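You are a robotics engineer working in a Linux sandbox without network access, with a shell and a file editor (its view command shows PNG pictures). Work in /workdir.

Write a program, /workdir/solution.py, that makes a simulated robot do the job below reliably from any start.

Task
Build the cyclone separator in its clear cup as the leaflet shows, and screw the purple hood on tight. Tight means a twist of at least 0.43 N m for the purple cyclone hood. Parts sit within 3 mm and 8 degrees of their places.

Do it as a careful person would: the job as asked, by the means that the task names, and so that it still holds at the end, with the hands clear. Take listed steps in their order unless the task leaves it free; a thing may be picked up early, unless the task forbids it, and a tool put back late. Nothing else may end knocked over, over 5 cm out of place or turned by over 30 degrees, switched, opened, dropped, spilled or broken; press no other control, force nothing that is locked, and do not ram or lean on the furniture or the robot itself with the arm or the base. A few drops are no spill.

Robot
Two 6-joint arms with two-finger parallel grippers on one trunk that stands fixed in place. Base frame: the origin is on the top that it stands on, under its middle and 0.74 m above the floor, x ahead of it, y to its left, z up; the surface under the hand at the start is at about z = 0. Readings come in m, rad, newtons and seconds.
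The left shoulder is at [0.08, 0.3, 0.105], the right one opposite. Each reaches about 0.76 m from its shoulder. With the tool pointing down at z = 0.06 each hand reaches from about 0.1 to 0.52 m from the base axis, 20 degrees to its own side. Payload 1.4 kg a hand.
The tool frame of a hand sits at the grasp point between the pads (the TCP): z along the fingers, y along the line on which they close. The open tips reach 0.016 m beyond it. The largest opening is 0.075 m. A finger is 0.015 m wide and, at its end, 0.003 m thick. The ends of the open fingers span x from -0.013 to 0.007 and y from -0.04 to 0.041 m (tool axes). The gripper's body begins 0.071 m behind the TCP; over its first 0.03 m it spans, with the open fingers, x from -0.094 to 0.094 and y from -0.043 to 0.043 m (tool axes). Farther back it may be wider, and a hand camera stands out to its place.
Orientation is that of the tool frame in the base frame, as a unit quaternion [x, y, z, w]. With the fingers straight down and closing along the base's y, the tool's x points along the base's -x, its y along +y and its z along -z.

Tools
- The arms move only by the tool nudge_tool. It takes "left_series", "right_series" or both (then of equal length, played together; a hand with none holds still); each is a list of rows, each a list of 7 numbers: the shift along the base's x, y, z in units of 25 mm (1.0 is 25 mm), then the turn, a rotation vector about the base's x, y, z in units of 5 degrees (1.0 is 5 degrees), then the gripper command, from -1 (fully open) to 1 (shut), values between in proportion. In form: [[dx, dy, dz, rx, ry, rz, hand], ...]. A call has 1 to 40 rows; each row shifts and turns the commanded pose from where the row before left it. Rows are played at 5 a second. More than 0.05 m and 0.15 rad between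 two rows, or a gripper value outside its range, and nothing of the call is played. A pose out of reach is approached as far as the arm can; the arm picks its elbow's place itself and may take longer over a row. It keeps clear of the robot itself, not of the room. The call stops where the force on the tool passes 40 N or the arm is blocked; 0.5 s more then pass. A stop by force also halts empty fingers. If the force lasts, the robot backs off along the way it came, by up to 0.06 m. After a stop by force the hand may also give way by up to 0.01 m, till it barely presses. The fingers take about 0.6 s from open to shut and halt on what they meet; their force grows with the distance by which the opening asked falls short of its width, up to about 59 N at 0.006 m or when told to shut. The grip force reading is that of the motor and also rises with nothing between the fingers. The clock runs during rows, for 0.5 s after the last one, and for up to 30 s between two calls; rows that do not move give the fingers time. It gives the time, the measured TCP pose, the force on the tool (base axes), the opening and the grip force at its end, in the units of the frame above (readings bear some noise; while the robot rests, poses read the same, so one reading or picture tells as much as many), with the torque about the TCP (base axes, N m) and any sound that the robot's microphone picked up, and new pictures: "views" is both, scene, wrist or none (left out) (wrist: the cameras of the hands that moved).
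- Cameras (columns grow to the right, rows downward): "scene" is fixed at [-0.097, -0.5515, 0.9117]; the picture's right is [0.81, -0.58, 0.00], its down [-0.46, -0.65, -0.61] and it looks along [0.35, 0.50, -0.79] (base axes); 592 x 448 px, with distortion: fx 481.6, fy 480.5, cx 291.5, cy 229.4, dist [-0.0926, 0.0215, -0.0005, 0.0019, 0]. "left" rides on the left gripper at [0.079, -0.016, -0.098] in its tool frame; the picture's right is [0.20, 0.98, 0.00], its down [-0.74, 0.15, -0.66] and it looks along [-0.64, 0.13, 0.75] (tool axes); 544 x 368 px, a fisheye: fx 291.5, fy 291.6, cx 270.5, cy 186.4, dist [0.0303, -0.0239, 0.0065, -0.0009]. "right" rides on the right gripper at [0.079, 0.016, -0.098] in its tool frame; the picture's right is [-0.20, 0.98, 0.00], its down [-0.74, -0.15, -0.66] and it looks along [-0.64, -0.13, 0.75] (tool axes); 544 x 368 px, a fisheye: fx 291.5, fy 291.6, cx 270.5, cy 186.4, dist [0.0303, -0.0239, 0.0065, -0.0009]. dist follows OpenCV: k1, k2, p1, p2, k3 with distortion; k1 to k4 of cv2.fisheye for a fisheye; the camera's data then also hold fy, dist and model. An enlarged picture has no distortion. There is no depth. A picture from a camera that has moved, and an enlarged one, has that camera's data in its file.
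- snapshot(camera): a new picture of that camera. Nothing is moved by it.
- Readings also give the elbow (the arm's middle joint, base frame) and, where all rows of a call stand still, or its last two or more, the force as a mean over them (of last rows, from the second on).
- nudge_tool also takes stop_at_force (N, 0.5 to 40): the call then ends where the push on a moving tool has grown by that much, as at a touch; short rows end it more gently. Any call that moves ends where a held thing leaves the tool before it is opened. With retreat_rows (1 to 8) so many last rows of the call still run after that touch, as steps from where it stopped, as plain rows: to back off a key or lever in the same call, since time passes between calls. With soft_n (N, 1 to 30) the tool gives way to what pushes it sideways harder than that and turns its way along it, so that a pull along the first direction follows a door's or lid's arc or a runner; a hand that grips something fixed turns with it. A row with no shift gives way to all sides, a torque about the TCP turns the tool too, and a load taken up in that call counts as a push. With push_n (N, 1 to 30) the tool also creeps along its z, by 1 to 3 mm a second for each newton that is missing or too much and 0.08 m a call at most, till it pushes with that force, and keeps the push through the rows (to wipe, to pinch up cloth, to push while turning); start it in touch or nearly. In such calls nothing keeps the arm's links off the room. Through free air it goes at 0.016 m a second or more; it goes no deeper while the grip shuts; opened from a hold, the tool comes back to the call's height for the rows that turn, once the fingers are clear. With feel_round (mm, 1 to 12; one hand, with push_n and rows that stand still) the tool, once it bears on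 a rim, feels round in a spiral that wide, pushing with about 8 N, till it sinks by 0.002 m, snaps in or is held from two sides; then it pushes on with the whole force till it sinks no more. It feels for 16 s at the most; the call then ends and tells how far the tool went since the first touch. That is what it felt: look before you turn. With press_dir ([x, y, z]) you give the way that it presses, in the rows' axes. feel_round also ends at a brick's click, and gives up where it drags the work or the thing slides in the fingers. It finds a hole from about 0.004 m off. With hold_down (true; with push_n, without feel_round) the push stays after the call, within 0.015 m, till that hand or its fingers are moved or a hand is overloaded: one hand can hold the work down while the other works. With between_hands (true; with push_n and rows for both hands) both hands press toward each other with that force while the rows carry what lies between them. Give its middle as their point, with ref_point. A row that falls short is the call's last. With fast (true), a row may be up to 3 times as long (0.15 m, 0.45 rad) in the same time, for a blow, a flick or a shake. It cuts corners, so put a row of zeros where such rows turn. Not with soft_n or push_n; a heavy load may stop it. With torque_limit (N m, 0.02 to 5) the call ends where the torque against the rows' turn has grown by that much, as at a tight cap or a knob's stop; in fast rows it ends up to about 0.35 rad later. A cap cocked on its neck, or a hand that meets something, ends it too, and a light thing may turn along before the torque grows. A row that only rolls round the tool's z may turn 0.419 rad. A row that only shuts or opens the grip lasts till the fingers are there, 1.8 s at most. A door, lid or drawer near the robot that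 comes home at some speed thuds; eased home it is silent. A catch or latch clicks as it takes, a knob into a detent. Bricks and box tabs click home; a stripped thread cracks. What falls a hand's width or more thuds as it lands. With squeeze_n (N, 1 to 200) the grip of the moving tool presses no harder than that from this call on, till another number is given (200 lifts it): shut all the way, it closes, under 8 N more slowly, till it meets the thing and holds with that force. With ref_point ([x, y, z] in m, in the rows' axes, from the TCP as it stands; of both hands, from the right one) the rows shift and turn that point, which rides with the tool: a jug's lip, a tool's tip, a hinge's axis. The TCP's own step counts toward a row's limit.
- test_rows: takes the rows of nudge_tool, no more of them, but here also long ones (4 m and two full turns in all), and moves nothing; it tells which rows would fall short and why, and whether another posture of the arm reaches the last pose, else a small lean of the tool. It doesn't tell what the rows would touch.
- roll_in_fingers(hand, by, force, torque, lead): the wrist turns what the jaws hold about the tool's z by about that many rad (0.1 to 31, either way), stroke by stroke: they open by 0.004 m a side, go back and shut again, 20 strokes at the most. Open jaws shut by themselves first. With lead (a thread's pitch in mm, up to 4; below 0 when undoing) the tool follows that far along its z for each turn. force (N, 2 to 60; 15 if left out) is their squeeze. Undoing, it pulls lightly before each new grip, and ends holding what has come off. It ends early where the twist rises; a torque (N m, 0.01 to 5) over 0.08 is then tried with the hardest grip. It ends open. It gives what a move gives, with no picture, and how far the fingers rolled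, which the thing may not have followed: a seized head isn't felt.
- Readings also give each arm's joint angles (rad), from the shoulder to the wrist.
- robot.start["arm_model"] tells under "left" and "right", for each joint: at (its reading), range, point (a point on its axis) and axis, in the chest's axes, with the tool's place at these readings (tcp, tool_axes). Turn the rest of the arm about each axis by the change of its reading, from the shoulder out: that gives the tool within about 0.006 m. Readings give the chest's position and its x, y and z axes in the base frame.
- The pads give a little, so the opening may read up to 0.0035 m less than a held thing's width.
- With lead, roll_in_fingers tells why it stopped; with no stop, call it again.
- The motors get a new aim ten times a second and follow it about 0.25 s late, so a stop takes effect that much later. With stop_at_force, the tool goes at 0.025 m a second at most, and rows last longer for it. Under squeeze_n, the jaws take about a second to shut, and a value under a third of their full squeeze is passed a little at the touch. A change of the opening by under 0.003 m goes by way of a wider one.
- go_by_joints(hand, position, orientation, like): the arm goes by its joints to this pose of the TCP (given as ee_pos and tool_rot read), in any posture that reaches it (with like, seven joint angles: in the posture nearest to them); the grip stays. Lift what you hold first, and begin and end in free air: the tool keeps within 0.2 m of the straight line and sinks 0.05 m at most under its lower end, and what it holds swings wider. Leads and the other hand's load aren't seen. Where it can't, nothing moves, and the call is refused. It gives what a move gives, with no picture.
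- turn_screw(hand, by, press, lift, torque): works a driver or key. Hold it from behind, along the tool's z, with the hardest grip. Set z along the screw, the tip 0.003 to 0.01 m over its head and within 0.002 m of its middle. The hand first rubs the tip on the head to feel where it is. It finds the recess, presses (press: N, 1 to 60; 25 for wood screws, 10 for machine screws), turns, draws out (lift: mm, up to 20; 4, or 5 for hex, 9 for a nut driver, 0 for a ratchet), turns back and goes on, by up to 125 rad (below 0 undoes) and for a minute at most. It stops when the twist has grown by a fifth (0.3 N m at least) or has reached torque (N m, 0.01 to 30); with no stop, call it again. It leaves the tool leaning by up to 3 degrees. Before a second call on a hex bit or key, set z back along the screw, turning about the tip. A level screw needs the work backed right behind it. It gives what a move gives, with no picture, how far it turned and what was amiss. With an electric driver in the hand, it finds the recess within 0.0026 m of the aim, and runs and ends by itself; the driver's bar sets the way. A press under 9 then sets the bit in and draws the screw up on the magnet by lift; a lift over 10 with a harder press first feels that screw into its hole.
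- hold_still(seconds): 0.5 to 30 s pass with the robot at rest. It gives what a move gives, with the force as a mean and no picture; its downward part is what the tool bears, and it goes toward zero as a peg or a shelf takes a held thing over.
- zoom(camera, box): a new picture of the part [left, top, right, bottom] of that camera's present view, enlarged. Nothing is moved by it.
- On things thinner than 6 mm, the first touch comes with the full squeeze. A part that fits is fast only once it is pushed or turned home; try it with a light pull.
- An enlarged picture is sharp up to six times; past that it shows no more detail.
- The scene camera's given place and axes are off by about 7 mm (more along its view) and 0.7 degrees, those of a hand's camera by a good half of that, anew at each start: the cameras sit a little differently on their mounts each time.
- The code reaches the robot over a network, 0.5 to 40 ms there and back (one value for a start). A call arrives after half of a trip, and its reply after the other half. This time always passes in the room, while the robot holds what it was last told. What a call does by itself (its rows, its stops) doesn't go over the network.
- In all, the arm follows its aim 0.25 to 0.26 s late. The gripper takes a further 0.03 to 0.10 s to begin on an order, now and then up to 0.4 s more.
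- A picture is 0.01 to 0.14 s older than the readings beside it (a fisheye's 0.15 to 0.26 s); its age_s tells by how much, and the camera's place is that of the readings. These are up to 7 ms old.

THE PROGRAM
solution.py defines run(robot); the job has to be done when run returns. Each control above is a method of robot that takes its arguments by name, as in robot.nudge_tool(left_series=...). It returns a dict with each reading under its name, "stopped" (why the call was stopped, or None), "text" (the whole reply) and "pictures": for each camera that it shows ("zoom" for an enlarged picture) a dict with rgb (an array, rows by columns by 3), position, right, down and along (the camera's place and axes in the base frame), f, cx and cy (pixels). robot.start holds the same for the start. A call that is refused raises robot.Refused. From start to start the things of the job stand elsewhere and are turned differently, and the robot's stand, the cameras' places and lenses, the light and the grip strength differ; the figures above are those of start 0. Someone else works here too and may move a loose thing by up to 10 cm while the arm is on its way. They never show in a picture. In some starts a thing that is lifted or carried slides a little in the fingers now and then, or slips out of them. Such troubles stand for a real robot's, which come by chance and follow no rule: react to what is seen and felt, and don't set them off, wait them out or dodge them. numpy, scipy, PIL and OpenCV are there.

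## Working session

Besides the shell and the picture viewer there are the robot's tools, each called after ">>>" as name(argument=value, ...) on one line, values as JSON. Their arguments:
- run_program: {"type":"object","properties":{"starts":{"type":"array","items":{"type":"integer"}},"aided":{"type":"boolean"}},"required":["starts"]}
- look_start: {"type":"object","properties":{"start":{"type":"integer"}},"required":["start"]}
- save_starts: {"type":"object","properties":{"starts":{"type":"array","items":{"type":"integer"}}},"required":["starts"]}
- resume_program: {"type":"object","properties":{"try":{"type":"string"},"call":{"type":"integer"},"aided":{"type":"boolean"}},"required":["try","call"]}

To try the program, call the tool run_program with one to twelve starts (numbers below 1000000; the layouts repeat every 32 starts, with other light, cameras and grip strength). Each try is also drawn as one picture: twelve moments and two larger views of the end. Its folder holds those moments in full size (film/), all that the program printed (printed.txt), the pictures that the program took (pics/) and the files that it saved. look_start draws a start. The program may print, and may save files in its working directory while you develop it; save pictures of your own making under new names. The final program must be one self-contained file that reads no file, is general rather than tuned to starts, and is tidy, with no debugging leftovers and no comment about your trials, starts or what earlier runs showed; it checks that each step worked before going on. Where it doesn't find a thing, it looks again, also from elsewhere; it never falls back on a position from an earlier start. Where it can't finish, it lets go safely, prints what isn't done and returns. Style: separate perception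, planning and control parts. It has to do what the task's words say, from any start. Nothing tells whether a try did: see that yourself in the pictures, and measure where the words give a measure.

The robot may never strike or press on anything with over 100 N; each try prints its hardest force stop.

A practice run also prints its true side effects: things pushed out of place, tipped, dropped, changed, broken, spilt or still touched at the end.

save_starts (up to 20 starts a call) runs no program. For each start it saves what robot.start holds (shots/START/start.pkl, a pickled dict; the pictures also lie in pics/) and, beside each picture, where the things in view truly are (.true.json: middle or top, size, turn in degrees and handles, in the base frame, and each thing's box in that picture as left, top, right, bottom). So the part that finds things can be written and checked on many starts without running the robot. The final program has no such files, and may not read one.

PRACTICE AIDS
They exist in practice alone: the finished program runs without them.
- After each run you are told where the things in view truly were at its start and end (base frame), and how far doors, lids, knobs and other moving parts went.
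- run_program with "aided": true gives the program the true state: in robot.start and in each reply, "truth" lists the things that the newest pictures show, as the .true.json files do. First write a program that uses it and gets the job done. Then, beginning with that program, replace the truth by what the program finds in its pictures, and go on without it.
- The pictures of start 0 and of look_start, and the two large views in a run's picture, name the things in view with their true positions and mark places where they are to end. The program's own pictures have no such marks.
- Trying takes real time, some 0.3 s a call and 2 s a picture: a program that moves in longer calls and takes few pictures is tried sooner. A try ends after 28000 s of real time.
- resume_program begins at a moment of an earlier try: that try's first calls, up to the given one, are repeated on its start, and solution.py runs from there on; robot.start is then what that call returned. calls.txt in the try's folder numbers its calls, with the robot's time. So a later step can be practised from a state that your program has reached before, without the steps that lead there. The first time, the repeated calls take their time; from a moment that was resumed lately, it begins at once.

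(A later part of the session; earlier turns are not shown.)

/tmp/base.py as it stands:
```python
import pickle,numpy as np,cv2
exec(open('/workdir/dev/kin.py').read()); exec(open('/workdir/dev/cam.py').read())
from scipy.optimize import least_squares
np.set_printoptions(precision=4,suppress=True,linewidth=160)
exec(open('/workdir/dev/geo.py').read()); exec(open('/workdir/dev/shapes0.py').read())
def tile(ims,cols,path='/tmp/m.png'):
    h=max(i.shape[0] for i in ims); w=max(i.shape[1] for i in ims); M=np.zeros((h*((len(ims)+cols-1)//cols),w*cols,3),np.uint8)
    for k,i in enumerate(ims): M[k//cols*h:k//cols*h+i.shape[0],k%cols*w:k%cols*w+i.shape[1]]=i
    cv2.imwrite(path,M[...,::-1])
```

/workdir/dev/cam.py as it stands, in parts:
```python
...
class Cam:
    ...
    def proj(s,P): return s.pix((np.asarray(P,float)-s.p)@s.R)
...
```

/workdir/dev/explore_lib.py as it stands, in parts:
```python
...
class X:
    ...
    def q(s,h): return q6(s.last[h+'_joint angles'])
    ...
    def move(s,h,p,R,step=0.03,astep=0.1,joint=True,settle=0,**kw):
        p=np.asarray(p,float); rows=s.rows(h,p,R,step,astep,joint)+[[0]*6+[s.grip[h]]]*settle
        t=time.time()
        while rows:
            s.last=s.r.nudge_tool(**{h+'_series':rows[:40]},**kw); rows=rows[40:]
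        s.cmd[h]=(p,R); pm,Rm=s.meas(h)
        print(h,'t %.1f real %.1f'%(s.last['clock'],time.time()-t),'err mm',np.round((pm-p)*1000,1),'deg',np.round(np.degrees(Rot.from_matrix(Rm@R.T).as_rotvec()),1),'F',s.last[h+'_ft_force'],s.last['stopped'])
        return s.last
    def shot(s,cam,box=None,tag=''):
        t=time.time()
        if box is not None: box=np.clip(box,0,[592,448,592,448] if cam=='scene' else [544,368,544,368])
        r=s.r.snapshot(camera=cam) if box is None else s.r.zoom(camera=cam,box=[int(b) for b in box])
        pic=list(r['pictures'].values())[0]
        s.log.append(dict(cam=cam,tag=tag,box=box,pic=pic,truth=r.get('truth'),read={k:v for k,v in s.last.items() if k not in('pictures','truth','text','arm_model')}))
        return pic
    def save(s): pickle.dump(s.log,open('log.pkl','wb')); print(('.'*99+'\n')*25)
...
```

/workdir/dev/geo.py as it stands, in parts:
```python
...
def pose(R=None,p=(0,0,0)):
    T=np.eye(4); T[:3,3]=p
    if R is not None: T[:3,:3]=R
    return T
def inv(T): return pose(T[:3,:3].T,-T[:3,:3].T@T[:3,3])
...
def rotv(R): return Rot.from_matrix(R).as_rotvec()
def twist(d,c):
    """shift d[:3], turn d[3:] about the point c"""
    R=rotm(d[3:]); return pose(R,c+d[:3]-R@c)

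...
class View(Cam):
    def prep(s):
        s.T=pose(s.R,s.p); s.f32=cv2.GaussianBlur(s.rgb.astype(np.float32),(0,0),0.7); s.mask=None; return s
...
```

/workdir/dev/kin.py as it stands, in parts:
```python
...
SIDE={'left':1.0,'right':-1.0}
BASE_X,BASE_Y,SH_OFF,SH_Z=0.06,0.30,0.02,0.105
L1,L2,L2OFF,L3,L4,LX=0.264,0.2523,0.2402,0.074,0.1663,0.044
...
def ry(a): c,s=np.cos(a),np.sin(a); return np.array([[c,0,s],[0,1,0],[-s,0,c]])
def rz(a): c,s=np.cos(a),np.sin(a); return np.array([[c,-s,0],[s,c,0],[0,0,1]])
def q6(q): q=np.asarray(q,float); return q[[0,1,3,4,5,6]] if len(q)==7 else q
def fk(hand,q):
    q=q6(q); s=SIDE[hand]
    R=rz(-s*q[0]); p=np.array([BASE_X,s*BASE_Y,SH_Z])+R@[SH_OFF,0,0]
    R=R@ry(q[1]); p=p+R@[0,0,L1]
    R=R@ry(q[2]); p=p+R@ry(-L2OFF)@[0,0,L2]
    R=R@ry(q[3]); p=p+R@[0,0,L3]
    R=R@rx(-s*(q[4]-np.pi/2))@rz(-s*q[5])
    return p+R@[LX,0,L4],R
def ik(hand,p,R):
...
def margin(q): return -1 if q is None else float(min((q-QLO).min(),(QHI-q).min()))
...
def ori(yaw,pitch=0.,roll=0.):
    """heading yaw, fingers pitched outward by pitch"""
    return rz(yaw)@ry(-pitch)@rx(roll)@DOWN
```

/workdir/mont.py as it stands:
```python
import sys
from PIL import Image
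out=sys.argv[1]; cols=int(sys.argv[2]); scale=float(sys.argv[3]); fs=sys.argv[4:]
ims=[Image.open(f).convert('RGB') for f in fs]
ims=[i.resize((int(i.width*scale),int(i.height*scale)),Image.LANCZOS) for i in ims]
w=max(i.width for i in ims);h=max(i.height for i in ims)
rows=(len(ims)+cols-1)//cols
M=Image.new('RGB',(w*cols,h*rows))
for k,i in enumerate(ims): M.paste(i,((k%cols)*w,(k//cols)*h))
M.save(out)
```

```bash
cd /workdir; cat > /tmp/t.py <<'EOF'
exec(open('/tmp/base.py').read())
L=pickle.load(open('/workdir/runs/006_start0/log.pkl','rb')); out,masks=pickle.load(open('/tmp/cams.pkl','rb'))
def mount(h):
    Ts=[inv(pose(*fk(h,l['read'][h+'_joint angles'])[::-1]))@View(l['pic']).prep().T for l in L if l['cam']==h]
    return pose(Rot.from_matrix([T[:3,:3] for T in Ts]).mean().as_matrix(),np.mean([T[:3,3] for T in Ts],0))
def grav(h,q):
    def U(q):
        s=SIDE[h]; R=ry(q[1]); e=R@[0,0,L1]; R=R@ry(q[2]); w=e+R@ry(-L2OFF)@[0,0,L2]; p,Rt=fk(h,q)
        return 9.81*(1.2*e[2]/2+1.0*(e[2]+w[2])/2+0.45*(w+R@ry(q[3])@[0,0,0.05])[2]+0.9*(p+Rt@[-0.035,0,-0.12])[2])
    return -np.array([(U(q+1e-5*e)-U(q))/1e-5 for e in np.eye(6)])
for h in ['right','left']:
    M=mount(h); print(h,M[:3,3],rotv(M[:3,:3]))
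    I=[i for i in out if L[i]['cam']==h]; Q=np.array([q6(L[i]['read'][h+'_joint angles']) for i in I]); G=np.array([grav(h,q) for q in Q])
    Sg=np.sign(np.diff(Q,axis=0,prepend=Q[:1]))
    def res(x,use,w=False):
        r=[]
        for k,i in enumerate(I):
            dq=x[:6]+use[0]*x[12:18]*G[k]+use[1]*x[18:24]*Sg[k]+use[2]*x[24:30]*(Q[k]-Q.mean(0))+use[3]*x[30:36]*np.tanh(G[k]/0.05)
            p,R=fk(h,Q[k]+dq); T=twist(use[4]*x[36:42],np.array([.06,.3*SIDE[h],0]))@pose(R,p)@M@twist(x[6:12],np.zeros(3)); To,q=out[i]
            d=np.r_[T[:3,3]-To[:3,3],rotv(T[:3,:3]@To[:3,:3].T)]
            r.append(d/[.0005,.0005,.0005,.0015,.0015,.0015])
        r=np.array(r)
        return r if w else np.r_[r.ravel(),x/np.r_[[.05]*6,[.004]*3,[.007]*3,[.03]*6,[.02]*6,[.02]*6,[.02]*6,[.01]*6]]
    for use in [(0,0,0,0,0),(1,0,0,0,0),(0,1,0,0,0),(0,0,1,0,0),(0,0,0,1,0),(0,0,0,0,1),(1,1,0,1,0),(1,1,1,1,1)]:
        x=least_squares(res,np.zeros(42),args=(use,)).x; r=res(x,use,True)
        print(use,'rms mm',np.round(r[:,:3].std(0)*.5,2),'deg',np.round(np.degrees(r[:,3:].std(0)*.0015),2),'off',np.round(np.degrees(x[:6]),1),'mount',np.round(x[6:9]*1000,1),np.round(np.degrees(x[9:12]),1))
        for j,n in enumerate(['sag deg/Nm','dir','scale','play','base']):
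            if use[j]: print('     ',n,np.round(np.degrees(x[12+6*j:18+6*j]),2))
    print(G.min(0),G.max(0))
EOF
time python3 /tmp/t.py
```

```text
right [ 0.0787  0.016  -0.0985] [-0.5147 -0.632   1.6897]
(0, 0, 0, 0, 0) rms mm [1.53 3.17 3.27] deg [0.38 0.27 0.2 ] off [-1.5  1.7 -1.3  4.6  0.9  0.4] mount [-7.  -3.9 -1. ] [-0.1  0.1  0.3]
(1, 0, 0, 0, 0) rms mm [1.53 3.1  3.16] deg [0.34 0.29 0.21] off [-1.5  1.6 -8.6  5.   0.9  0.4] mount [-7.  -4.6 -0.3] [-0.1  0.1  0.3]
      sag deg/Nm [ 0.    0.02  1.47 -0.91  1.06 -2.39]
(0, 1, 0, 0, 0) rms mm [1.7  2.94 3.12] deg [0.4  0.26 0.12] off [-1.5  1.7 -1.2  4.6  0.9  0.3] mount [-7.  -3.6 -1.2] [-0.2  0.1  0.2]
      dir [-0.17  0.01  0.21  0.12 -0.07 -0.01]
(0, 0, 1, 0, 0) rms mm [1.88 2.5  3.22] deg [0.34 0.32 0.2 ] off [-1.5  1.9 -1.5  4.7  0.9  0.4] mount [-7.  -4.3 -1.9] [-0.2  0.1  0.3]
      scale [-1.05  0.61  0.9   0.1  -0.61 -0.1 ]
(0, 0, 0, 1, 0) rms mm [1.52 3.16 3.27] deg [0.36 0.28 0.22] off [-1.5  1.4 -1.2  3.3  0.9  0.4] mount [-7.  -4.1 -0.8] [-0.1  0.1  0.3]
      play [ 0.    0.23 -0.19  1.39  0.09 -0.16]
(0, 0, 0, 0, 1) rms mm [0.7  0.74 0.51] deg [0.18 0.16 0.19] off [ 0.6 -0.2  0.4  4.7  0.5  2.5] mount [-2.4 -2.5 -4.7] [-0.2 -0.   0.1]
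      base [ 1.25 -0.21 -0.3  -0.36 -0.41  0.02]
(1, 1, 0, 1, 0) rms mm [1.74 2.83 3.16] deg [0.33 0.26 0.15] off [-1.5  1.2 -6.7  2.7  0.8  0.3] mount [-7.  -3.8 -0.9] [-0.1  0.1  0.3]
      sag deg/Nm [-0.    0.05  1.36 -1.22  1.54  0.05]
      dir [-0.18  0.01  0.2   0.19 -0.03 -0.01]
      play [ 0.    0.2  -1.08  2.28 -0.04 -0.26]
(1, 1, 1, 1, 1) rms mm [0.6  0.47 0.47] deg [0.1  0.13 0.11] off [ 0.5 -0.4  0.6  4.3  0.6  2.5] mount [-2.2 -3.5 -3.2] [-0.2  0.   0.1]
      sag deg/Nm [ 0.    0.1   0.01  0.46 -0.18  0.11]
      dir [-0.17 -0.07 -0.04 -0.02 -0.04 -0.04]
      scale [ 0.21 -0.24 -0.04  0.04 -0.78  0.13]
      play [ 0.   -0.07  0.1   0.28  0.01  0.3 ]
      base [ 1.34 -0.13 -0.2   0.09 -0.82  0.02]
[-0.      0.9801  4.5404  0.0565 -0.0911 -0.025 ] [-0.      7.9964  5.0557  0.5071  0.1456  0.0226]
left [ 0.0794 -0.0156 -0.0976] [-0.5999 -0.4882  1.3031]
(0, 0, 0, 0, 0) rms mm [1.45 0.84 1.25] deg [0.33 0.16 0.2 ] off [-1.  -0.2  0.8  0.5 -1.   1.5] mount [ 1.5  1.6 -4.9] [0.4 0.2 0.1]
(1, 0, 0, 0, 0) rms mm [1.39 0.75 1.31] deg [0.3  0.14 0.19] off [-1.  -0.5 -2.4  0.5 -0.9  1.6] mount [ 1.9  1.8 -4.7] [0.3 0.1 0. ]
      sag deg/Nm [ 0.    0.06  0.69  0.39 -1.11  4.05]
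(0, 1, 0, 0, 0) rms mm [1.4  0.78 1.23] deg [0.3  0.16 0.14] off [-1.  -0.2  0.8  0.5 -1.   1.5] mount [ 1.7  1.8 -5.1] [0.3 0.2 0.1]
      dir [-0.12  0.   -0.04 -0.14 -0.03 -0.07]
(0, 0, 1, 0, 0) rms mm [1.44 0.79 1.23] deg [0.31 0.14 0.17] off [-1.  -0.2  0.9  0.2 -0.9  1.6] mount [ 1.7  2.1 -5.8] [0.4 0.1 0. ]
      scale [-0.28  0.14 -0.27 -1.28  0.39 -0.12]
(0, 0, 0, 1, 0) rms mm [1.34 0.82 1.26] deg [0.3  0.17 0.19] off [-1.  -0.1  0.6  0.4 -1.   1.5] mount [ 1.7  1.5 -4.8] [0.3 0.2 0.1]
      play [ 0.   -0.02  0.1   0.16 -0.15  0.31]
(0, 0, 0, 0, 1) rms mm [1.06 0.61 0.78] deg [0.22 0.16 0.18] off [-0.4  0.2 -0.8  2.2 -1.6  2.2] mount [ 1.2  2.4 -4.9] [0.5 0.1 0. ]
      base [ 0.46  0.23 -0.51  0.18 -1.13  0.02]
(1, 1, 0, 1, 0) rms mm [1.33 0.76 1.23] deg [0.24 0.16 0.14] off [-1.  -0.4 -0.9  0.3 -0.9  1.6] mount [ 1.9  2.2 -5.2] [0.3 0.1 0. ]
      sag deg/Nm [-0.    0.05  0.42 -0.01  0.37  0.12]
      dir [-0.11 -0.02 -0.03 -0.08 -0.22 -0.06]
      play [ 0.   -0.06 -0.14  0.07 -0.4   0.11]
(1, 1, 1, 1, 1) rms mm [0.99 0.61 0.72] deg [0.11 0.14 0.11] off [-0.4 -0.7  0.3  2.2 -1.5  2.2] mount [ 1.2  1.7 -3.9] [ 0.4  0.1 -0. ]
      sag deg/Nm [ 0.    0.22 -0.16  0.16 -1.88  0.11]
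      dir [-0.12 -0.01 -0.01 -0.02 -0.14 -0.06]
      scale [ 0.18 -1.35 -0.18 -0.82 -1.11  0.01]
      play [-0.   -0.11  0.05  0.01 -0.05  0.34]
      base [ 0.52  0.14 -0.42 -0.11 -1.33  0.02]
[-0.      0.2878  4.4576 -0.1015 -0.1155 -0.0229] [-0.      8.4118  4.9476  0.4379  0.2287  0.0257]
real	0m12.860s
user	0m19.766s
sys	0m0.110s
```

```bash
cd /workdir
cp /tmp/base.py dev/base.py
cat > dev/model0.py <<'EOF'
def nominal_mount(h):
    s=SIDE[h]; r=np.array([0.2028*s,0.9792,0]); a=np.array([-0.643,0.1333*s,0.754]); r/=np.linalg.norm(r); a-=r*(a@r); a/=np.linalg.norm(a)
    return pose(np.c_[r,np.cross(a,r),a],(0.079,-0.016*s,-0.098))
class Arm:
    def __init__(s,h,x=None): s.h=h; s.x=np.zeros(18) if x is None else np.array(x); s.M=nominal_mount(h)
    def base(s): return twist(s.x[6:12],np.array([BASE_X,BASE_Y*SIDE[s.h],0]))
    def tool(s,q): p,R=fk(s.h,q6(q)+s.x[:6]); return s.base()@pose(R,p)
    def mount(s): return twist(s.x[12:18],s.M[:3,3])@s.M
    def cam(s,q): return s.tool(q)@s.mount()
    def solve(s,T):
        T=inv(s.base())@T; q=ik(s.h,T[:3,3],T[:3,:3]); return None if q is None else q-s.x[:6]
EOF
cat > /tmp/t.py <<'EOF'
exec(open('/tmp/base.py').read()); exec(open('/workdir/dev/model0.py').read())
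L=pickle.load(open('/workdir/runs/006_start0/log.pkl','rb')); out,masks=pickle.load(open('/tmp/cams.pkl','rb')); X={}
for h in ['right','left']:
    I=[i for i in out if L[i]['cam']==h]
    def res(x):
        a=Arm(h,x); r=[]
        for i in I:
            T=a.cam(L[i]['read'][h+'_joint angles']); To,q=out[i]
            d=np.r_[T[:3,3]-To[:3,3],rotv(T[:3,:3]@To[:3,:3].T)]
            C=np.linalg.inv(q[3])*9+np.diag([.0004]*3+[.002]*3)**2
            r.append(np.linalg.solve(np.linalg.cholesky(C),d))
        return np.r_[np.ravel(r),x/np.r_[[.05]*6,[.02]*3,[.002]*3,[.003]*3,[.005]*3]]
    x=least_squares(res,np.zeros(18)).x; X[h]=x; a=Arm(h,x)
    print(h,np.degrees(x[:6]),x[6:9]*1000,np.degrees(x[9:12]),x[12:15]*1000,np.degrees(x[15:]),res(x).std())
    for p,R in [((0.3964,0.295*SIDE[h],0.11),ori(0)),((0.3,0.,0.11),ori(-SIDE[h]*.9)),((0.3,0.,0.2),ori(-SIDE[h]*.9,.5))]:
        print('   tcp err',(a.tool(ik(h,np.array(p),R))[:3,3]-p)*1000)
open('/workdir/dev/cal0.py','w').write('CAL0='+repr({h:[round(float(v),5) for v in x] for h,x in X.items()})+'\n')
EOF
python3 /tmp/t.py
cat > dev/e3.py <<'EOF'
def run(robot):
    x=X(robot); d=np.radians; A={h:Arm(h,CAL0[h]) for h in SIDE}
    def go(h,T,**kw): q=A[h].solve(T); assert margin(q)>0,(q,); return x.move(h,*fk(h,q),**kw)
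    for h in SIDE:
        p,R=x.cmd[h]
        x.move(h,[0.36,p[1],0.2],ori(0,d(20)),joint=False)
    # fingers seen by own camera at several openings
    for h in SIDE:
        x.move(h,[0.36,SIDE[h]*0.3,0.3],ori(0,d(55)))
        for g in (-1,0,0.93):
            x.grip[h]=g; x.move(h,*x.cmd[h],settle=5); x.shot(h,tag='own'); x.shot(h,[110,110,440,368],tag='own')
        x.grip[h]=-1
    # right gripper seen by the left camera
    go('left',pose(ori(d(-75),d(35)),(0.24,0.16,0.33)))
    for yaw,pit,pos in [(0,40,(0.3,-0.12,0.22)),(60,35,(0.3,-0.1,0.22)),(-60,35,(0.3,-0.17,0.22))]:
        R=ori(d(yaw),d(pit))
        if yaw: R=ori(d(35),d(35))@rz(d(yaw*1.6))
        go('right',pose(R,pos),settle=2)
        v=Cam(x.shot('left',tag='other')); u=v.proj(np.array(pos)-R[:,2]*0.05)
        x.shot('left',[u[0]-130,u[1]-130,u[0]+130,u[1]+130],tag='other')
        v=Cam(robot.start['pictures']['scene']); u=v.proj(np.array(pos)-R[:,2]*0.06)
        x.shot('scene',[u[0]-70,u[1]-70,u[0]+70,u[1]+70],tag='other')
    x.move('left',[0.3,0.3,0.22],ori(0,d(20)))
    # friction
    h='right'; q0=ik(h,np.array([0.29,0.0,0.17]),ori(d(50),d(20))); rec=[]
    def jm(qs):
        rows=[]; pp,RR=x.cmd[h]
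        for q in qs:
            pn,Rn=fk(h,q); rows.append([float(v) for v in [*((pn-pp)/0.025),*(rotv(Rn@RR.T)/d(5)),-1]]); pp,RR=pn,Rn
        x.last=robot.nudge_tool(right_series=rows); x.cmd[h]=(pp,RR)
        print('cmd',np.round(np.degrees(qs[-1]-q0),2),'got',np.round(np.degrees(x.q(h)-q0),2),x.last['right_ft_force'])
    x.move(h,*fk(h,q0-0.1)); x.move(h,*fk(h,q0))
    u=np.ones(6)*d(0.2)
    for k in [0,0,1,2,3,4,5,6,7,6,5,4,3,2,1,0,-1,-2,-3,-4]: jm([q0+k*u])
    print('dither')
    for rep in range(2):
        x.move(h,*fk(h,q0+(0.05 if rep else -0.05)))
        jm([q0+u*k for k in (0,6,-5,4,-3,2,-1,0)])
    x.save()
EOF
sed -i "s/print(('.'\*99+'\\\\n')\*25)/print((' '*199+'\\\\n')*13)/" dev/explore_lib.py; grep -n "def save" dev/explore_lib.py
cat dev/kin.py dev/cam.py dev/geo.py dev/model0.py dev/cal0.py dev/explore_lib.py dev/e3.py > solution.py
```

```text
right [ 0.4726 -0.296   0.2424  4.8748  0.6023  2.4121] [20.9047 -2.8917 -6.2351] [-0.3284 -0.2752  0.0008] [ 5.0466 -1.4868 -2.8135] [-0.01   -0.152   0.0661] 1.2446552283694345
   tcp err [-0.9321  0.201   0.5507]
   tcp err [  4.7229 -16.8119  -1.2111]
   tcp err [  4.3226 -16.3526 -11.9571]
left [-0.48   -0.0388 -0.3244  1.7392 -1.4834  2.1843] [ 6.4897  3.5652 -6.7733] [ 0.2088 -0.7243  0.0008] [ 2.2663  1.2393 -5.1882] [-0.0347  0.4541 -0.0519] 1.4471645590567566
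   tcp err [-0.8596  0.0168  0.2757]
   tcp err [-0.9252  6.1282 -1.9957]
   tcp err [-2.108   5.9052 -5.0097]
35:    def save(s): pickle.dump(s.log,open('log.pkl','wb')); print((' '*199+'\n')*13)
```

>>> run_program(starts=[0])

```text
start 0: the program crashed; ended at 21 s after 22 calls; force stops 0; side effects: none; picture: runs/007_start0/film.png
truly, at the start (base frame, m): grey dust tube middle [0.443, 0.103, 0.034], turned 120.0 degrees; orange dust skirt middle [0.258, 0.349, 0.014], turned 76.0 degrees; mesh shroud middle [0.442, 0.268, 0.025], turned 62.0 degrees; white cone deck middle [0.455, 0.441, 0.01], turned 142.0 degrees; yellow cyclone cone middle [0.076, -0.092, 0.027], turned 170.0 degrees; yellow cyclone cone middle [0.217, 0.243, 0.027], turned 12.0 degrees; yellow cyclone cone middle [0.13, 0.036, 0.027], turned -100.0 degrees; yellow cyclone cone middle [0.346, -0.145, 0.027], turned 173.0 degrees; yellow cyclone cone middle [0.172, -0.335, 0.027], turned -73.0 degrees; yellow cyclone cone middle [0.445, 0.02, 0.027], turned 63.0 degrees; blue vortex disc middle [0.427, -0.1, 0.018], turned -90.0 degrees; small pleated cartridge middle [0.301, -0.335, 0.015], turned 140.0 degrees; purple cyclone hood middle [0.489, -0.269, 0.053], turned -121.0 degrees; cone stand middle [0.282, -0.13, 0.02], turned -90.0 degrees; clear cyclone cup middle [0.308, 0.065, 0.049], turned -90.0 degrees; cyclone leaflet middle [0.636, 0.065, 0.133], turned -90.0 degrees
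truly, at the end (base frame, m): grey dust tube middle [0.443, 0.103, 0.034], turned 120.0 degrees; orange dust skirt middle [0.258, 0.349, 0.014], turned 76.0 degrees; mesh shroud middle [0.442, 0.268, 0.025], turned 62.0 degrees; white cone deck middle [0.455, 0.441, 0.01], turned 142.0 degrees; yellow cyclone cone middle [0.217, 0.243, 0.027], turned 12.0 degrees; yellow cyclone cone middle [0.13, 0.036, 0.027], turned -100.0 degrees; yellow cyclone cone middle [0.346, -0.145, 0.027], turned 173.0 degrees; yellow cyclone cone middle [0.172, -0.335, 0.027], turned -73.0 degrees; yellow cyclone cone middle [0.445, 0.02, 0.027], turned 63.0 degrees; blue vortex disc middle [0.427, -0.1, 0.018], turned -90.0 degrees; small pleated cartridge middle [0.301, -0.335, 0.015], turned 140.0 degrees; purple cyclone hood middle [0.489, -0.269, 0.053], turned -121.0 degrees; cone stand middle [0.282, -0.13, 0.02], turned -90.0 degrees; clear cyclone cup middle [0.308, 0.065, 0.049], turned -90.0 degrees; cyclone leaflet middle [0.636, 0.065, 0.133], turned -90.0 degrees; bearing block middle [0.247, 0.588, 0.022], turned -90.0 degrees
left t 1.4 real 0.8 err mm [ 1.  -0.1 -1.5] deg [-0.3  0.4 -0.2] F [1.7, -0.1, 1.0] None
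right t 2.7 real 0.8 err mm [-1.1 -0.6 -1.3] deg [0.2 0.7 0.2] F [2.5, 0.2, 2.7] None
left t 5.3 real 1.2 err mm [-0.5 -1.1 -0.9] deg [-0.4  0.4  0.2] F [-0.1, -0.2, -0.3] None
left t 7.2 real 1.6 err mm [-0.5 -1.  -0.9] deg [-0.4  0.4  0.2] F [0.4, -0.2, 1.6] None
left t 9.4 real 1.0 err mm [-0.5 -1.2 -0.9] deg [-0.2  0.5  0.2] F [0.5, 0.2, 0.5] None
left t 11.6 real 1.2 err mm [ 0.1 -1.1  0.2] deg [-0.3  0.1  0.3] F [1.7, 0.1, 0.6] None
right t 14.2 real 1.2 err mm [-0.8  1.1 -0.8] deg [ 0.3  0.7 -0.1] F [0.7, 1.7, 0.2] None
right t 16.1 real 0.9 err mm [-0.8  1.  -0.9] deg [ 0.3  0.7 -0.1] F [1.2, 0.6, 0.5] None
right t 18.4 real 1.0 err mm [-0.8  1.3 -0.9] deg [ 0.2  0.7 -0. ] F [0.2, 0.2, 1.1] None
right t 20.6 real 0.9 err mm [-0.6  1.  -0.5] deg [ 0.2  0.5 -0.2] F [-0.6, 0.6, 0.8] None
Traceback (most recent call last):
  File "solution.py", line 280, in run
    go('left',pose(ori(d(-75),d(35)),(0.24,0.16,0.33)))
    ~~^^^^^^^^^^^^^^^^^^^^^^^^^^^^^^^^^^^^^^^^^^^^^^^^^
  File "solution.py", line 269, in go
    def go(h,T,**kw): q=A[h].solve(T); assert margin(q)>0,(q,); return x.move(h,*fk(h,q),**kw)
                                              ^^^^^^^^^^^
AssertionError: (array([ 0.48277802, -0.09451605,  1.02276728,  1.75761092,  1.14951032,
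       -0.76894201]),)
```

```bash
cd /workdir; d=$(ls -d runs/* | tail -1); echo $d; grep -v " err " $d/printed.txt | grep -v '^ *$' | cut -c1-140; cat > dump.py <<'EOF'
import pickle,sys,glob,os
from PIL import Image
for f in glob.glob('/tmp/l*.png'): os.remove(f)
L=pickle.load(open(sys.argv[1]+'/log.pkl','rb'))
for i,l in enumerate(L): Image.fromarray(l['pic']['rgb']).save(f'/tmp/l{i:02d}.png')
print([(i,l['cam'][0],l['tag']) for i,l in enumerate(L)])
EOF
python3 dump.py $d; python3 mont.py /tmp/m.png 3 1 /tmp/l{07,09,11,13,16,19,14,17,20}.png
```

```text
runs/007_start0
Traceback (most recent call last):
  File "solution.py", line 280, in run
    go('left',pose(ori(d(-75),d(35)),(0.24,0.16,0.33)))
    ~~^^^^^^^^^^^^^^^^^^^^^^^^^^^^^^^^^^^^^^^^^^^^^^^^^
  File "solution.py", line 269, in go
    def go(h,T,**kw): q=A[h].solve(T); assert margin(q)>0,(q,); return x.move(h,*fk(h,q),**kw)
                                              ^^^^^^^^^^^
AssertionError: (array([ 0.48277802, -0.09451605,  1.02276728,  1.75761092,  1.14951032,
       -0.76894201]),)Traceback (most recent call last):
  File "/workdir/dump.py", line 4, in <module>
    L=pickle.load(open(sys.argv[1]+'/log.pkl','rb'))
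                  ~~~~^^^^^^^^^^^^^^^^^^^^^^^^^^^^^
FileNotFoundError: [Errno 2] No such file or directory: 'runs/007_start0/log.pkl'
Traceback (most recent call last):
  File "/workdir/mont.py", line 4, in <module>
    ims=[Image.open(f).convert('RGB') for f in fs]
         ~~~~~~~~~~^^^
FileNotFoundError: [Errno 2] No such file or directory: '/tmp/l07.png'
```

```bash
cd /workdir; cp /tmp/base.py dev/base.py; cat >> /tmp/base.py <<'EOF'
exec(open('/workdir/dev/model0.py').read()); exec(open('/workdir/dev/cal0.py').read())
EOF
sed -i "s/pose(ori(d(-75),d(35)),(0.24,0.16,0.33))/pose(ori(d(-60),d(45)),(0.22,0.10,0.30))/; s/(0,40,(0.3,-0.12,0.22)),(60,35,(0.3,-0.1,0.22)),(-60,35,(0.3,-0.17,0.22))/(0,40,(0.36,-0.12,0.22)),(60,35,(0.33,-0.1,0.22)),(-60,35,(0.33,-0.12,0.22))/; s/for g in (-1,0,0.93)/for g in (-1,0.93)/" dev/e3.py
python3 - <<'EOF'
exec(open('/tmp/base.py').read()); d=np.radians
A={h:Arm(h,CAL0[h]) for h in SIDE}
print(margin(A['left'].solve(pose(ori(d(-60),d(45)),(0.22,0.10,0.30)))))
for yaw,pit,pos in [(0,40,(0.36,-0.12,0.22)),(60,35,(0.33,-0.1,0.22)),(-60,35,(0.33,-0.12,0.22))]:
    R=ori(d(yaw),d(pit))
    if yaw: R=ori(d(35),d(35))@rz(d(yaw*1.6))
    print(margin(A['right'].solve(pose(R,pos))))
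print(margin(ik('right',np.array([0.29,0.0,0.17]),ori(d(50),d(20)))))
EOF
cat dev/kin.py dev/cam.py dev/geo.py dev/model0.py dev/cal0.py dev/explore_lib.py dev/e3.py > solution.py
```

```text
0.3325762622191786
0.5442188682152527
0.5066697047845163
0.5307147657382061
0.34898421342118957
```

>>> run_program(starts=[0], aided=true)

```text
start 0: the program crashed; ended at 63 s after 55 calls; force stops 0; side effects: none; picture: runs/008_start0/film.png
truly, at the start (base frame, m): grey dust tube middle [0.443, 0.103, 0.034], turned 120.0 degrees; orange dust skirt middle [0.258, 0.349, 0.014], turned 76.0 degrees; mesh shroud middle [0.442, 0.268, 0.025], turned 62.0 degrees; white cone deck middle [0.455, 0.441, 0.01], turned 142.0 degrees; yellow cyclone cone middle [0.076, -0.092, 0.027], turned 170.0 degrees; yellow cyclone cone middle [0.217, 0.243, 0.027], turned 12.0 degrees; yellow cyclone cone middle [0.13, 0.036, 0.027], turned -100.0 degrees; yellow cyclone cone middle [0.346, -0.145, 0.027], turned 173.0 degrees; yellow cyclone cone middle [0.172, -0.335, 0.027], turned -73.0 degrees; yellow cyclone cone middle [0.445, 0.02, 0.027], turned 63.0 degrees; blue vortex disc middle [0.427, -0.1, 0.018], turned -90.0 degrees; small pleated cartridge middle [0.301, -0.335, 0.015], turned 140.0 degrees; purple cyclone hood middle [0.489, -0.269, 0.053], turned -121.0 degrees; cone stand middle [0.282, -0.13, 0.02], turned -90.0 degrees; clear cyclone cup middle [0.308, 0.065, 0.049], turned -90.0 degrees; cyclone leaflet middle [0.636, 0.065, 0.133], turned -90.0 degrees
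truly, at the end (base frame, m): grey dust tube middle [0.443, 0.103, 0.034], turned 120.0 degrees; orange dust skirt middle [0.258, 0.349, 0.014], turned 76.0 degrees; mesh shroud middle [0.442, 0.268, 0.025], turned 62.0 degrees; white cone deck middle [0.455, 0.441, 0.01], turned 142.0 degrees; yellow cyclone cone middle [0.076, -0.092, 0.027], turned 170.0 degrees; yellow cyclone cone middle [0.217, 0.243, 0.027], turned 12.0 degrees; yellow cyclone cone middle [0.13, 0.036, 0.027], turned -100.0 degrees; yellow cyclone cone middle [0.346, -0.145, 0.027], turned 173.0 degrees; yellow cyclone cone middle [0.172, -0.335, 0.027], turned -73.0 degrees; yellow cyclone cone middle [0.445, 0.02, 0.027], turned 63.0 degrees; blue vortex disc middle [0.427, -0.1, 0.018], turned -90.0 degrees; small pleated cartridge middle [0.301, -0.335, 0.015], turned 140.0 degrees; purple cyclone hood middle [0.489, -0.269, 0.053], turned -121.0 degrees; clear cyclone cup middle [0.308, 0.065, 0.049], turned -90.0 degrees; cone stand middle [0.282, -0.13, 0.02], turned -90.0 degrees; cyclone leaflet middle [0.636, 0.065, 0.133], turned -90.0 degrees
 0. 0. 0. 0.] got [-0.44 -0.3  -0.9  -0.28 -0.49 -0.7 ] [0.4, 0.3, 0.9]
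cmd [0.2 0.2 0.2 0.2 0.2 0.2] got [-0.21 -0.01 -0.68 -0.11 -0.32 -0.3 ] [-1.4, -1.9, -1.2]
cmd [0.4 0.4 0.4 0.4 0.4 0.4] got [-0.03  0.28 -0.27  0.41 -0.2   0.05] [1.1, 1.0, 0.0]
cmd [0.6 0.6 0.6 0.6 0.6 0.6] got [0.25 0.39 0.41 0.52 0.09 0.05] [0.8, 1.2, 0.8]
cmd [0.8 0.8 0.8 0.8 0.8 0.8] got [0.6  0.39 0.53 0.58 0.6  0.51] [1.0, 0.0, 0.8]
cmd [1. 1. 1. 1. 1. 1.] got [0.77 0.68 0.59 0.81 0.89 0.51] [0.2, -0.1, 0.3]
cmd [1.2 1.2 1.2 1.2 1.2 1.2] got [0.88 0.79 1.22 1.09 0.77 0.91] [-1.1, -1.4, -2.0]
cmd [1.4 1.4 1.4 1.4 1.4 1.4] got [1.05 0.85 1.22 1.21 1.12 0.91] [-0.4, -0.2, 0.9]
cmd [1.2 1.2 1.2 1.2 1.2 1.2] got [0.94 0.96 1.22 1.21 1.12 0.85] [-0.4, -0.7, -0.4]
cmd [1. 1. 1. 1. 1. 1.] got [0.94 0.85 1.1  1.09 1.12 0.85] [0.0, 0.4, -1.0]
cmd [0.8 0.8 0.8 0.8 0.8 0.8] got [0.77 0.85 1.1  0.92 0.77 0.85] [0.7, 0.2, 0.3]
cmd [0.6 0.6 0.6 0.6 0.6 0.6] got [0.77 0.85 0.59 0.98 0.89 0.85] [-1.0, -1.1, -1.3]
cmd [0.4 0.4 0.4 0.4 0.4 0.4] got [0.77 0.85 0.41 0.81 0.89 0.85] [-2.0, -1.8, -1.7]
cmd [0.2 0.2 0.2 0.2 0.2 0.2] got [0.48 0.85 0.41 0.52 0.49 0.33] [-0.3, -0.4, -0.3]
cmd [0. 0. 0. 0. 0. 0.] got [0.25 0.79 0.3  0.18 0.09 0.33] [0.0, 0.5, -0.4]
cmd [-0.2 -0.2 -0.2 -0.2 -0.2 -0.2] got [ 0.19  0.51  0.13 -0.11  0.2   0.22] [1.0, 1.4, 0.2]
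cmd [-0.4 -0.4 -0.4 -0.4 -0.4 -0.4] got [-0.03  0.51 -0.22 -0.11 -0.2  -0.18] [0.8, 2.0, 0.1]
cmd [-0.6 -0.6 -0.6 -0.6 -0.6 -0.6] got [-0.21  0.39 -0.5  -0.4  -0.2  -0.18] [0.4, 2.1, 0.1]
cmd [-0.8 -0.8 -0.8 -0.8 -0.8 -0.8] got [-0.44  0.11 -0.79 -0.68 -0.32 -0.7 ] [0.8, 1.9, 1.2]
dither
right t 63.2 real 0.6 err mm [-1.1 -1.  -8.8] deg [-2.   1.  -0.3] F [-1.9, -1.2, -2.3] None
Traceback (most recent call last):
  File "solution.py", line 304, in run
    jm([q0+u*k for k in (0,6,-5,4,-3,2,-1,0)])
    ~~^^^^^^^^^^^^^^^^^^^^^^^^^^^^^^^^^^^^^^^^
  File "solution.py", line 296, in jm
    x.last=robot.nudge_tool(right_series=rows); x.cmd[h]=(pp,RR)
           ~~~~~~~~~~~~~~~~^^^^^^^^^^^^^^^^^^^
Refused: row 1 steps farther than a row can; nothing moved
```

```bash
cd /workdir; d=$(ls -d runs/* | tail -1); echo $d; grep -v " err " $d/printed.txt | grep -v '^ *$' | cut -c1-140; python3 dump.py $d; python3 mont.py /tmp/m.png 3 1 /tmp/l{05,07,01,09,12,15,10,13,16}.png
```

```text
runs/008_start0
cmd [0. 0. 0. 0. 0. 0.] got [-0.44 -0.3  -0.9  -0.28 -0.49 -0.7 ] [0.7, -0.8, 0.3]
cmd [0. 0. 0. 0. 0. 0.] got [-0.44 -0.3  -0.9  -0.28 -0.49 -0.7 ] [0.4, 0.3, 0.9]
cmd [0.2 0.2 0.2 0.2 0.2 0.2] got [-0.21 -0.01 -0.68 -0.11 -0.32 -0.3 ] [-1.4, -1.9, -1.2]
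cmd [0.4 0.4 0.4 0.4 0.4 0.4] got [-0.03  0.28 -0.27  0.41 -0.2   0.05] [1.1, 1.0, 0.0]
cmd [0.6 0.6 0.6 0.6 0.6 0.6] got [0.25 0.39 0.41 0.52 0.09 0.05] [0.8, 1.2, 0.8]
cmd [0.8 0.8 0.8 0.8 0.8 0.8] got [0.6  0.39 0.53 0.58 0.6  0.51] [1.0, 0.0, 0.8]
cmd [1. 1. 1. 1. 1. 1.] got [0.77 0.68 0.59 0.81 0.89 0.51] [0.2, -0.1, 0.3]
cmd [1.2 1.2 1.2 1.2 1.2 1.2] got [0.88 0.79 1.22 1.09 0.77 0.91] [-1.1, -1.4, -2.0]
cmd [1.4 1.4 1.4 1.4 1.4 1.4] got [1.05 0.85 1.22 1.21 1.12 0.91] [-0.4, -0.2, 0.9]
cmd [1.2 1.2 1.2 1.2 1.2 1.2] got [0.94 0.96 1.22 1.21 1.12 0.85] [-0.4, -0.7, -0.4]
cmd [1. 1. 1. 1. 1. 1.] got [0.94 0.85 1.1  1.09 1.12 0.85] [0.0, 0.4, -1.0]
cmd [0.8 0.8 0.8 0.8 0.8 0.8] got [0.77 0.85 1.1  0.92 0.77 0.85] [0.7, 0.2, 0.3]
cmd [0.6 0.6 0.6 0.6 0.6 0.6] got [0.77 0.85 0.59 0.98 0.89 0.85] [-1.0, -1.1, -1.3]
cmd [0.4 0.4 0.4 0.4 0.4 0.4] got [0.77 0.85 0.41 0.81 0.89 0.85] [-2.0, -1.8, -1.7]
cmd [0.2 0.2 0.2 0.2 0.2 0.2] got [0.48 0.85 0.41 0.52 0.49 0.33] [-0.3, -0.4, -0.3]
cmd [0. 0. 0. 0. 0. 0.] got [0.25 0.79 0.3  0.18 0.09 0.33] [0.0, 0.5, -0.4]
cmd [-0.2 -0.2 -0.2 -0.2 -0.2 -0.2] got [ 0.19  0.51  0.13 -0.11  0.2   0.22] [1.0, 1.4, 0.2]
cmd [-0.4 -0.4 -0.4 -0.4 -0.4 -0.4] got [-0.03  0.51 -0.22 -0.11 -0.2  -0.18] [0.8, 2.0, 0.1]
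cmd [-0.6 -0.6 -0.6 -0.6 -0.6 -0.6] got [-0.21  0.39 -0.5  -0.4  -0.2  -0.18] [0.4, 2.1, 0.1]
cmd [-0.8 -0.8 -0.8 -0.8 -0.8 -0.8] got [-0.44  0.11 -0.79 -0.68 -0.32 -0.7 ] [0.8, 1.9, 1.2]
dither
Traceback (most recent call last):
  File "solution.py", line 304, in run
    jm([q0+u*k for k in (0,6,-5,4,-3,2,-1,0)])
    ~~^^^^^^^^^^^^^^^^^^^^^^^^^^^^^^^^^^^^^^^^
  File "solution.py", line 296, in jm
    x.last=robot.nudge_tool(right_series=rows); x.cmd[h]=(pp,RR)
           ~~~~~~~~~~~~~~~~^^^^^^^^^^^^^^^^^^^
Refused: row 1 steps farther than a row can; nothing movedTraceback (most recent call last):
  File "/workdir/dump.py", line 4, in <module>
    L=pickle.load(open(sys.argv[1]+'/log.pkl','rb'))
                  ~~~~^^^^^^^^^^^^^^^^^^^^^^^^^^^^^
FileNotFoundError: [Errno 2] No such file or directory: 'runs/008_start0/log.pkl'
Traceback (most recent call last):
  File "/workdir/mont.py", line 4, in <module>
    ims=[Image.open(f).convert('RGB') for f in fs]
         ~~~~~~~~~~^^^
FileNotFoundError: [Errno 2] No such file or directory: '/tmp/l05.png'
```

```bash
cd /workdir
d=runs/008_start0/pics; ls $d | grep png | tr '\n' ' '; python3 mont.py /tmp/m.png 3 1 $(ls $d/*zoom.png | sed -n '2,10p')
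```

```text
000_left.png 000_right.png 000_scene.png 006_left.png 007_zoom.png 009_left.png 010_zoom.png 014_right.png 015_zoom.png 017_right.png 018_zoom.png 022_left.png 023_zoom.png 024_zoom.png 027_left.png 028_zoom.png 029_zoom.png 033_left.png 034_zoom.png 035_zoom.png 
```

View /tmp/m.png

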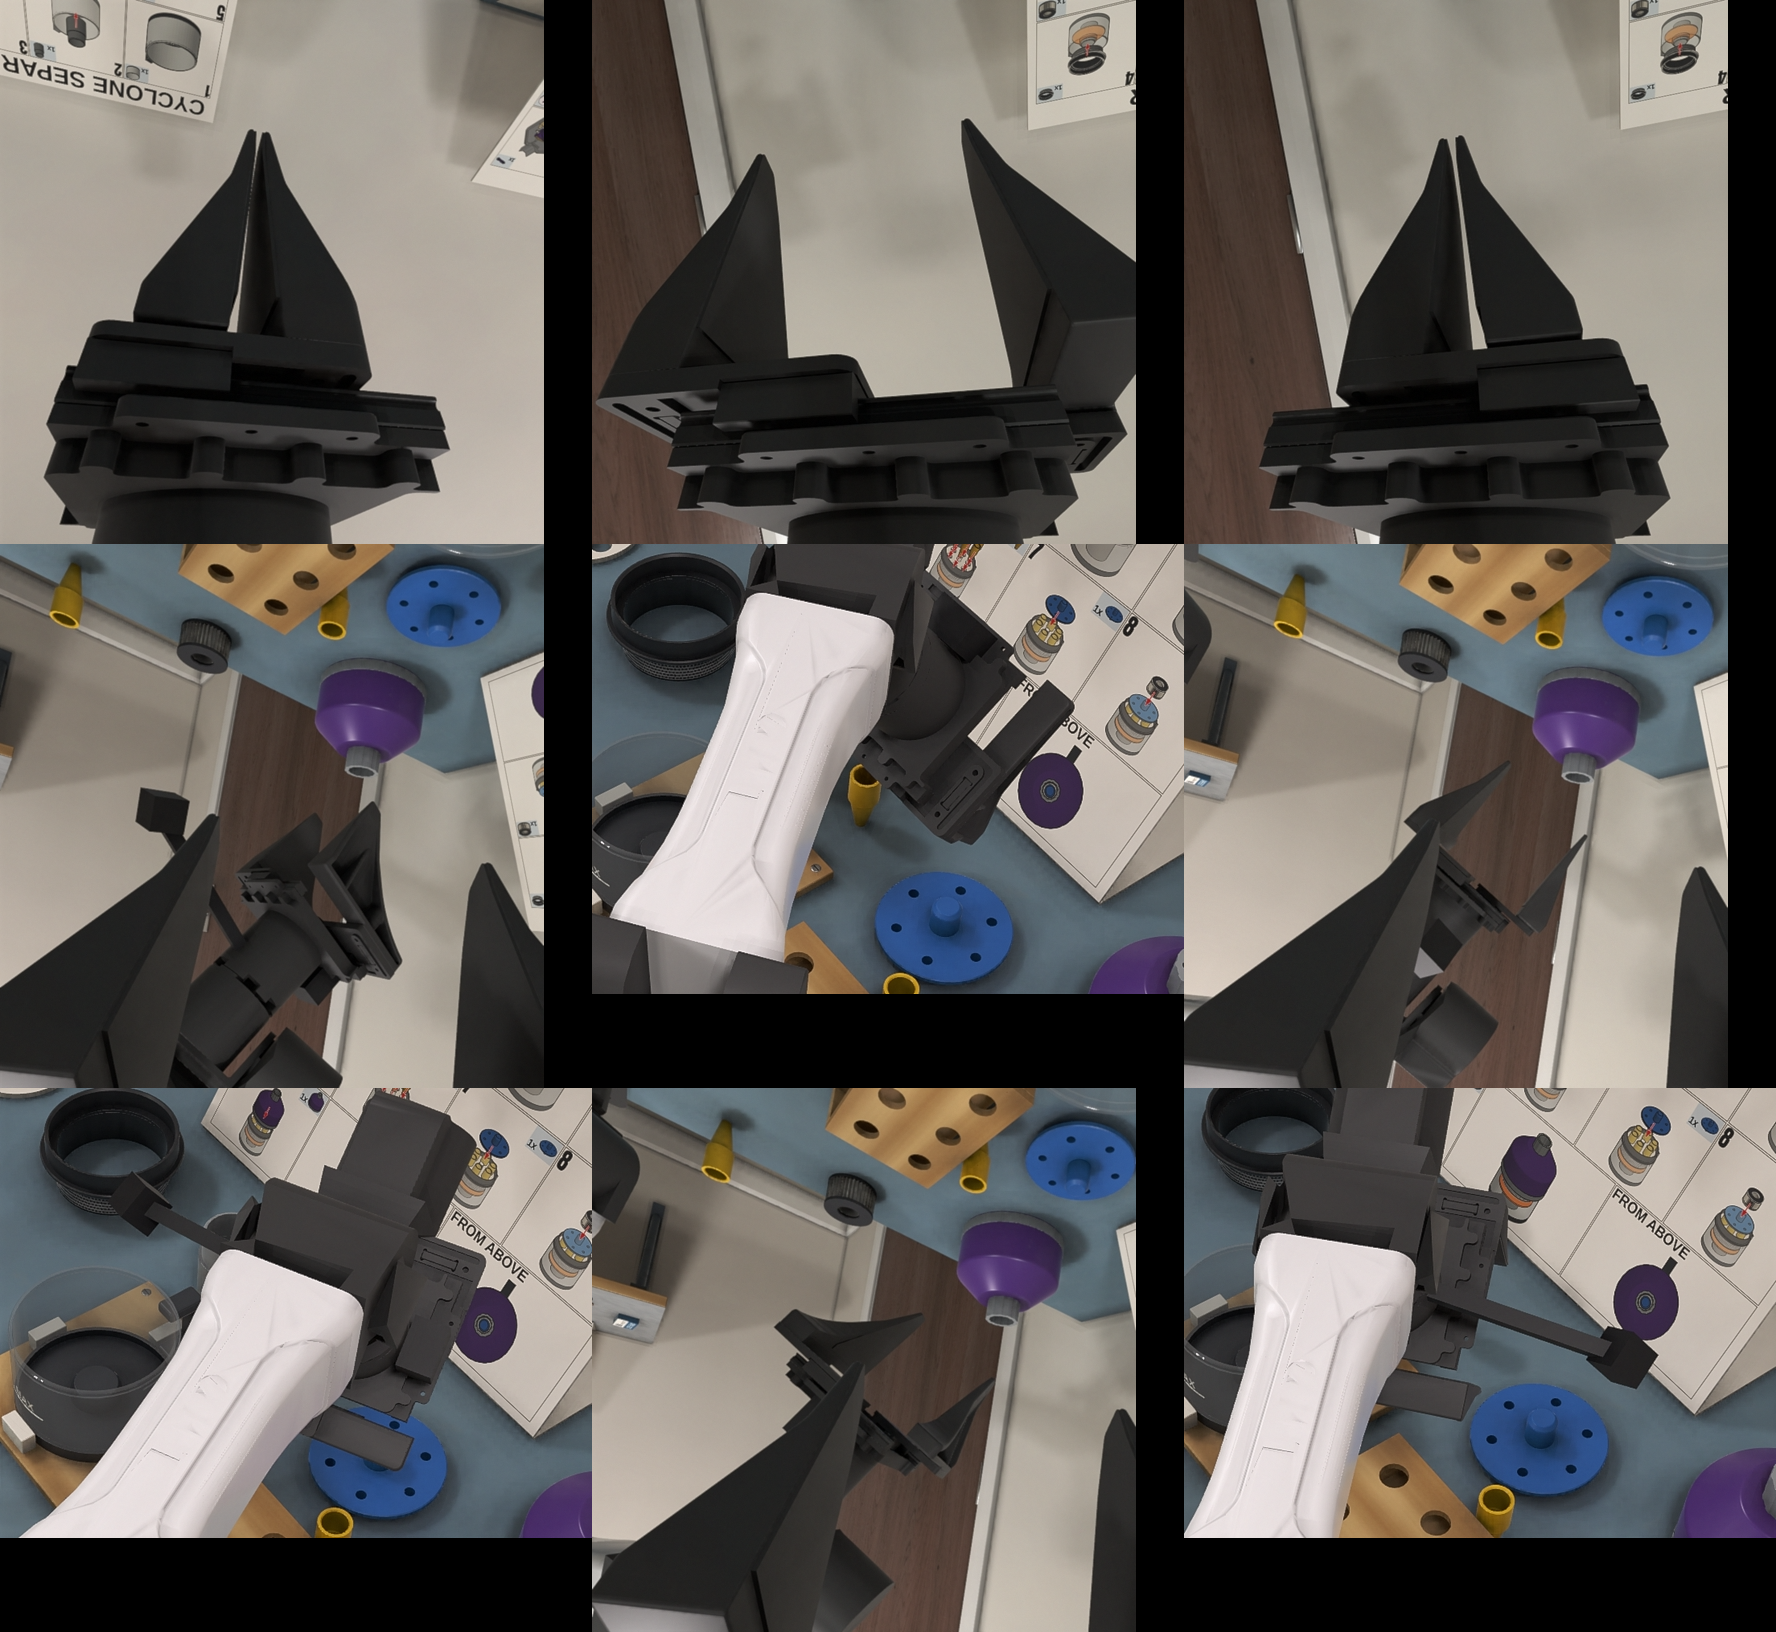

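```bash
cd /workdir; cat > /tmp/t.py <<'EOF'
exec(open('/tmp/base.py').read())
d='/workdir/runs/008_start0/pics/'
def ld(n,box,s):
    im=cv2.imread(d+n+'.png')[...,::-1].astype(float); im=(255*(im/255)**0.45).astype(np.uint8)
    x0,y0,x1,y1=box; im=cv2.resize(im[y0:y1,x0:x1],None,fx=s,fy=s,interpolation=cv2.INTER_CUBIC).copy()
    for x in range(-(-x0//50)*50,x1,50): cv2.putText(im,str(x),((x-x0)*s,12),0,.4,(255,0,0)); cv2.line(im,((x-x0)*s,0),((x-x0)*s,20),(255,0,0))
    for y in range(-(-y0//50)*50,y1,50): cv2.putText(im,str(y),(0,(y-y0)*s),0,.4,(255,0,0)); cv2.line(im,(0,(y-y0)*s),(20,(y-y0)*s),(255,0,0))
    return im
a=ld('015_zoom',(0,100,544,480),2); b=ld('018_zoom',(130,100,470,480),2); c=ld('023_zoom',(200,240,440,480),3); e=ld('028_zoom',(200,200,420,420),3)
M=np.zeros((1480,1768,3),np.uint8); M[:760,:1088]=a; M[:760,1088:]=b; M[760:,:720]=c; M[760:1420,720:1380]=e
cv2.imwrite('/tmp/m.png',M[...,::-1])
EOF
python3 /tmp/t.py; cat runs/008_start0/pics/{015,018,023}_zoom.json
```

```text
{"position": [0.2351, -0.2829, 0.2942], "right": [0.1199, 0.9786, 0.167], "down": [-0.1029, -0.1551, 0.9826], "along": [0.9875, -0.1349, 0.0821], "f": 368.2, "cx": 262.1, "cy": 176.5, "age_s": 0.194}{"position": [0.2349, -0.283, 0.2931], "right": [0.1201, 0.9783, 0.1688], "down": [-0.1064, -0.1563, 0.9819], "along": [0.987, -0.1359, 0.0854], "f": 368.2, "cx": 262.1, "cy": 176.5, "age_s": 0.188}{"position": [0.1486, 0.1968, 0.3161], "right": [0.7859, 0.6083, -0.1108], "down": [0.1209, 0.0245, 0.9924], "along": [0.6065, -0.7933, -0.0543], "f": 496.4, "cx": 359.6, "cy": 357.1, "age_s": 0.235}
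```

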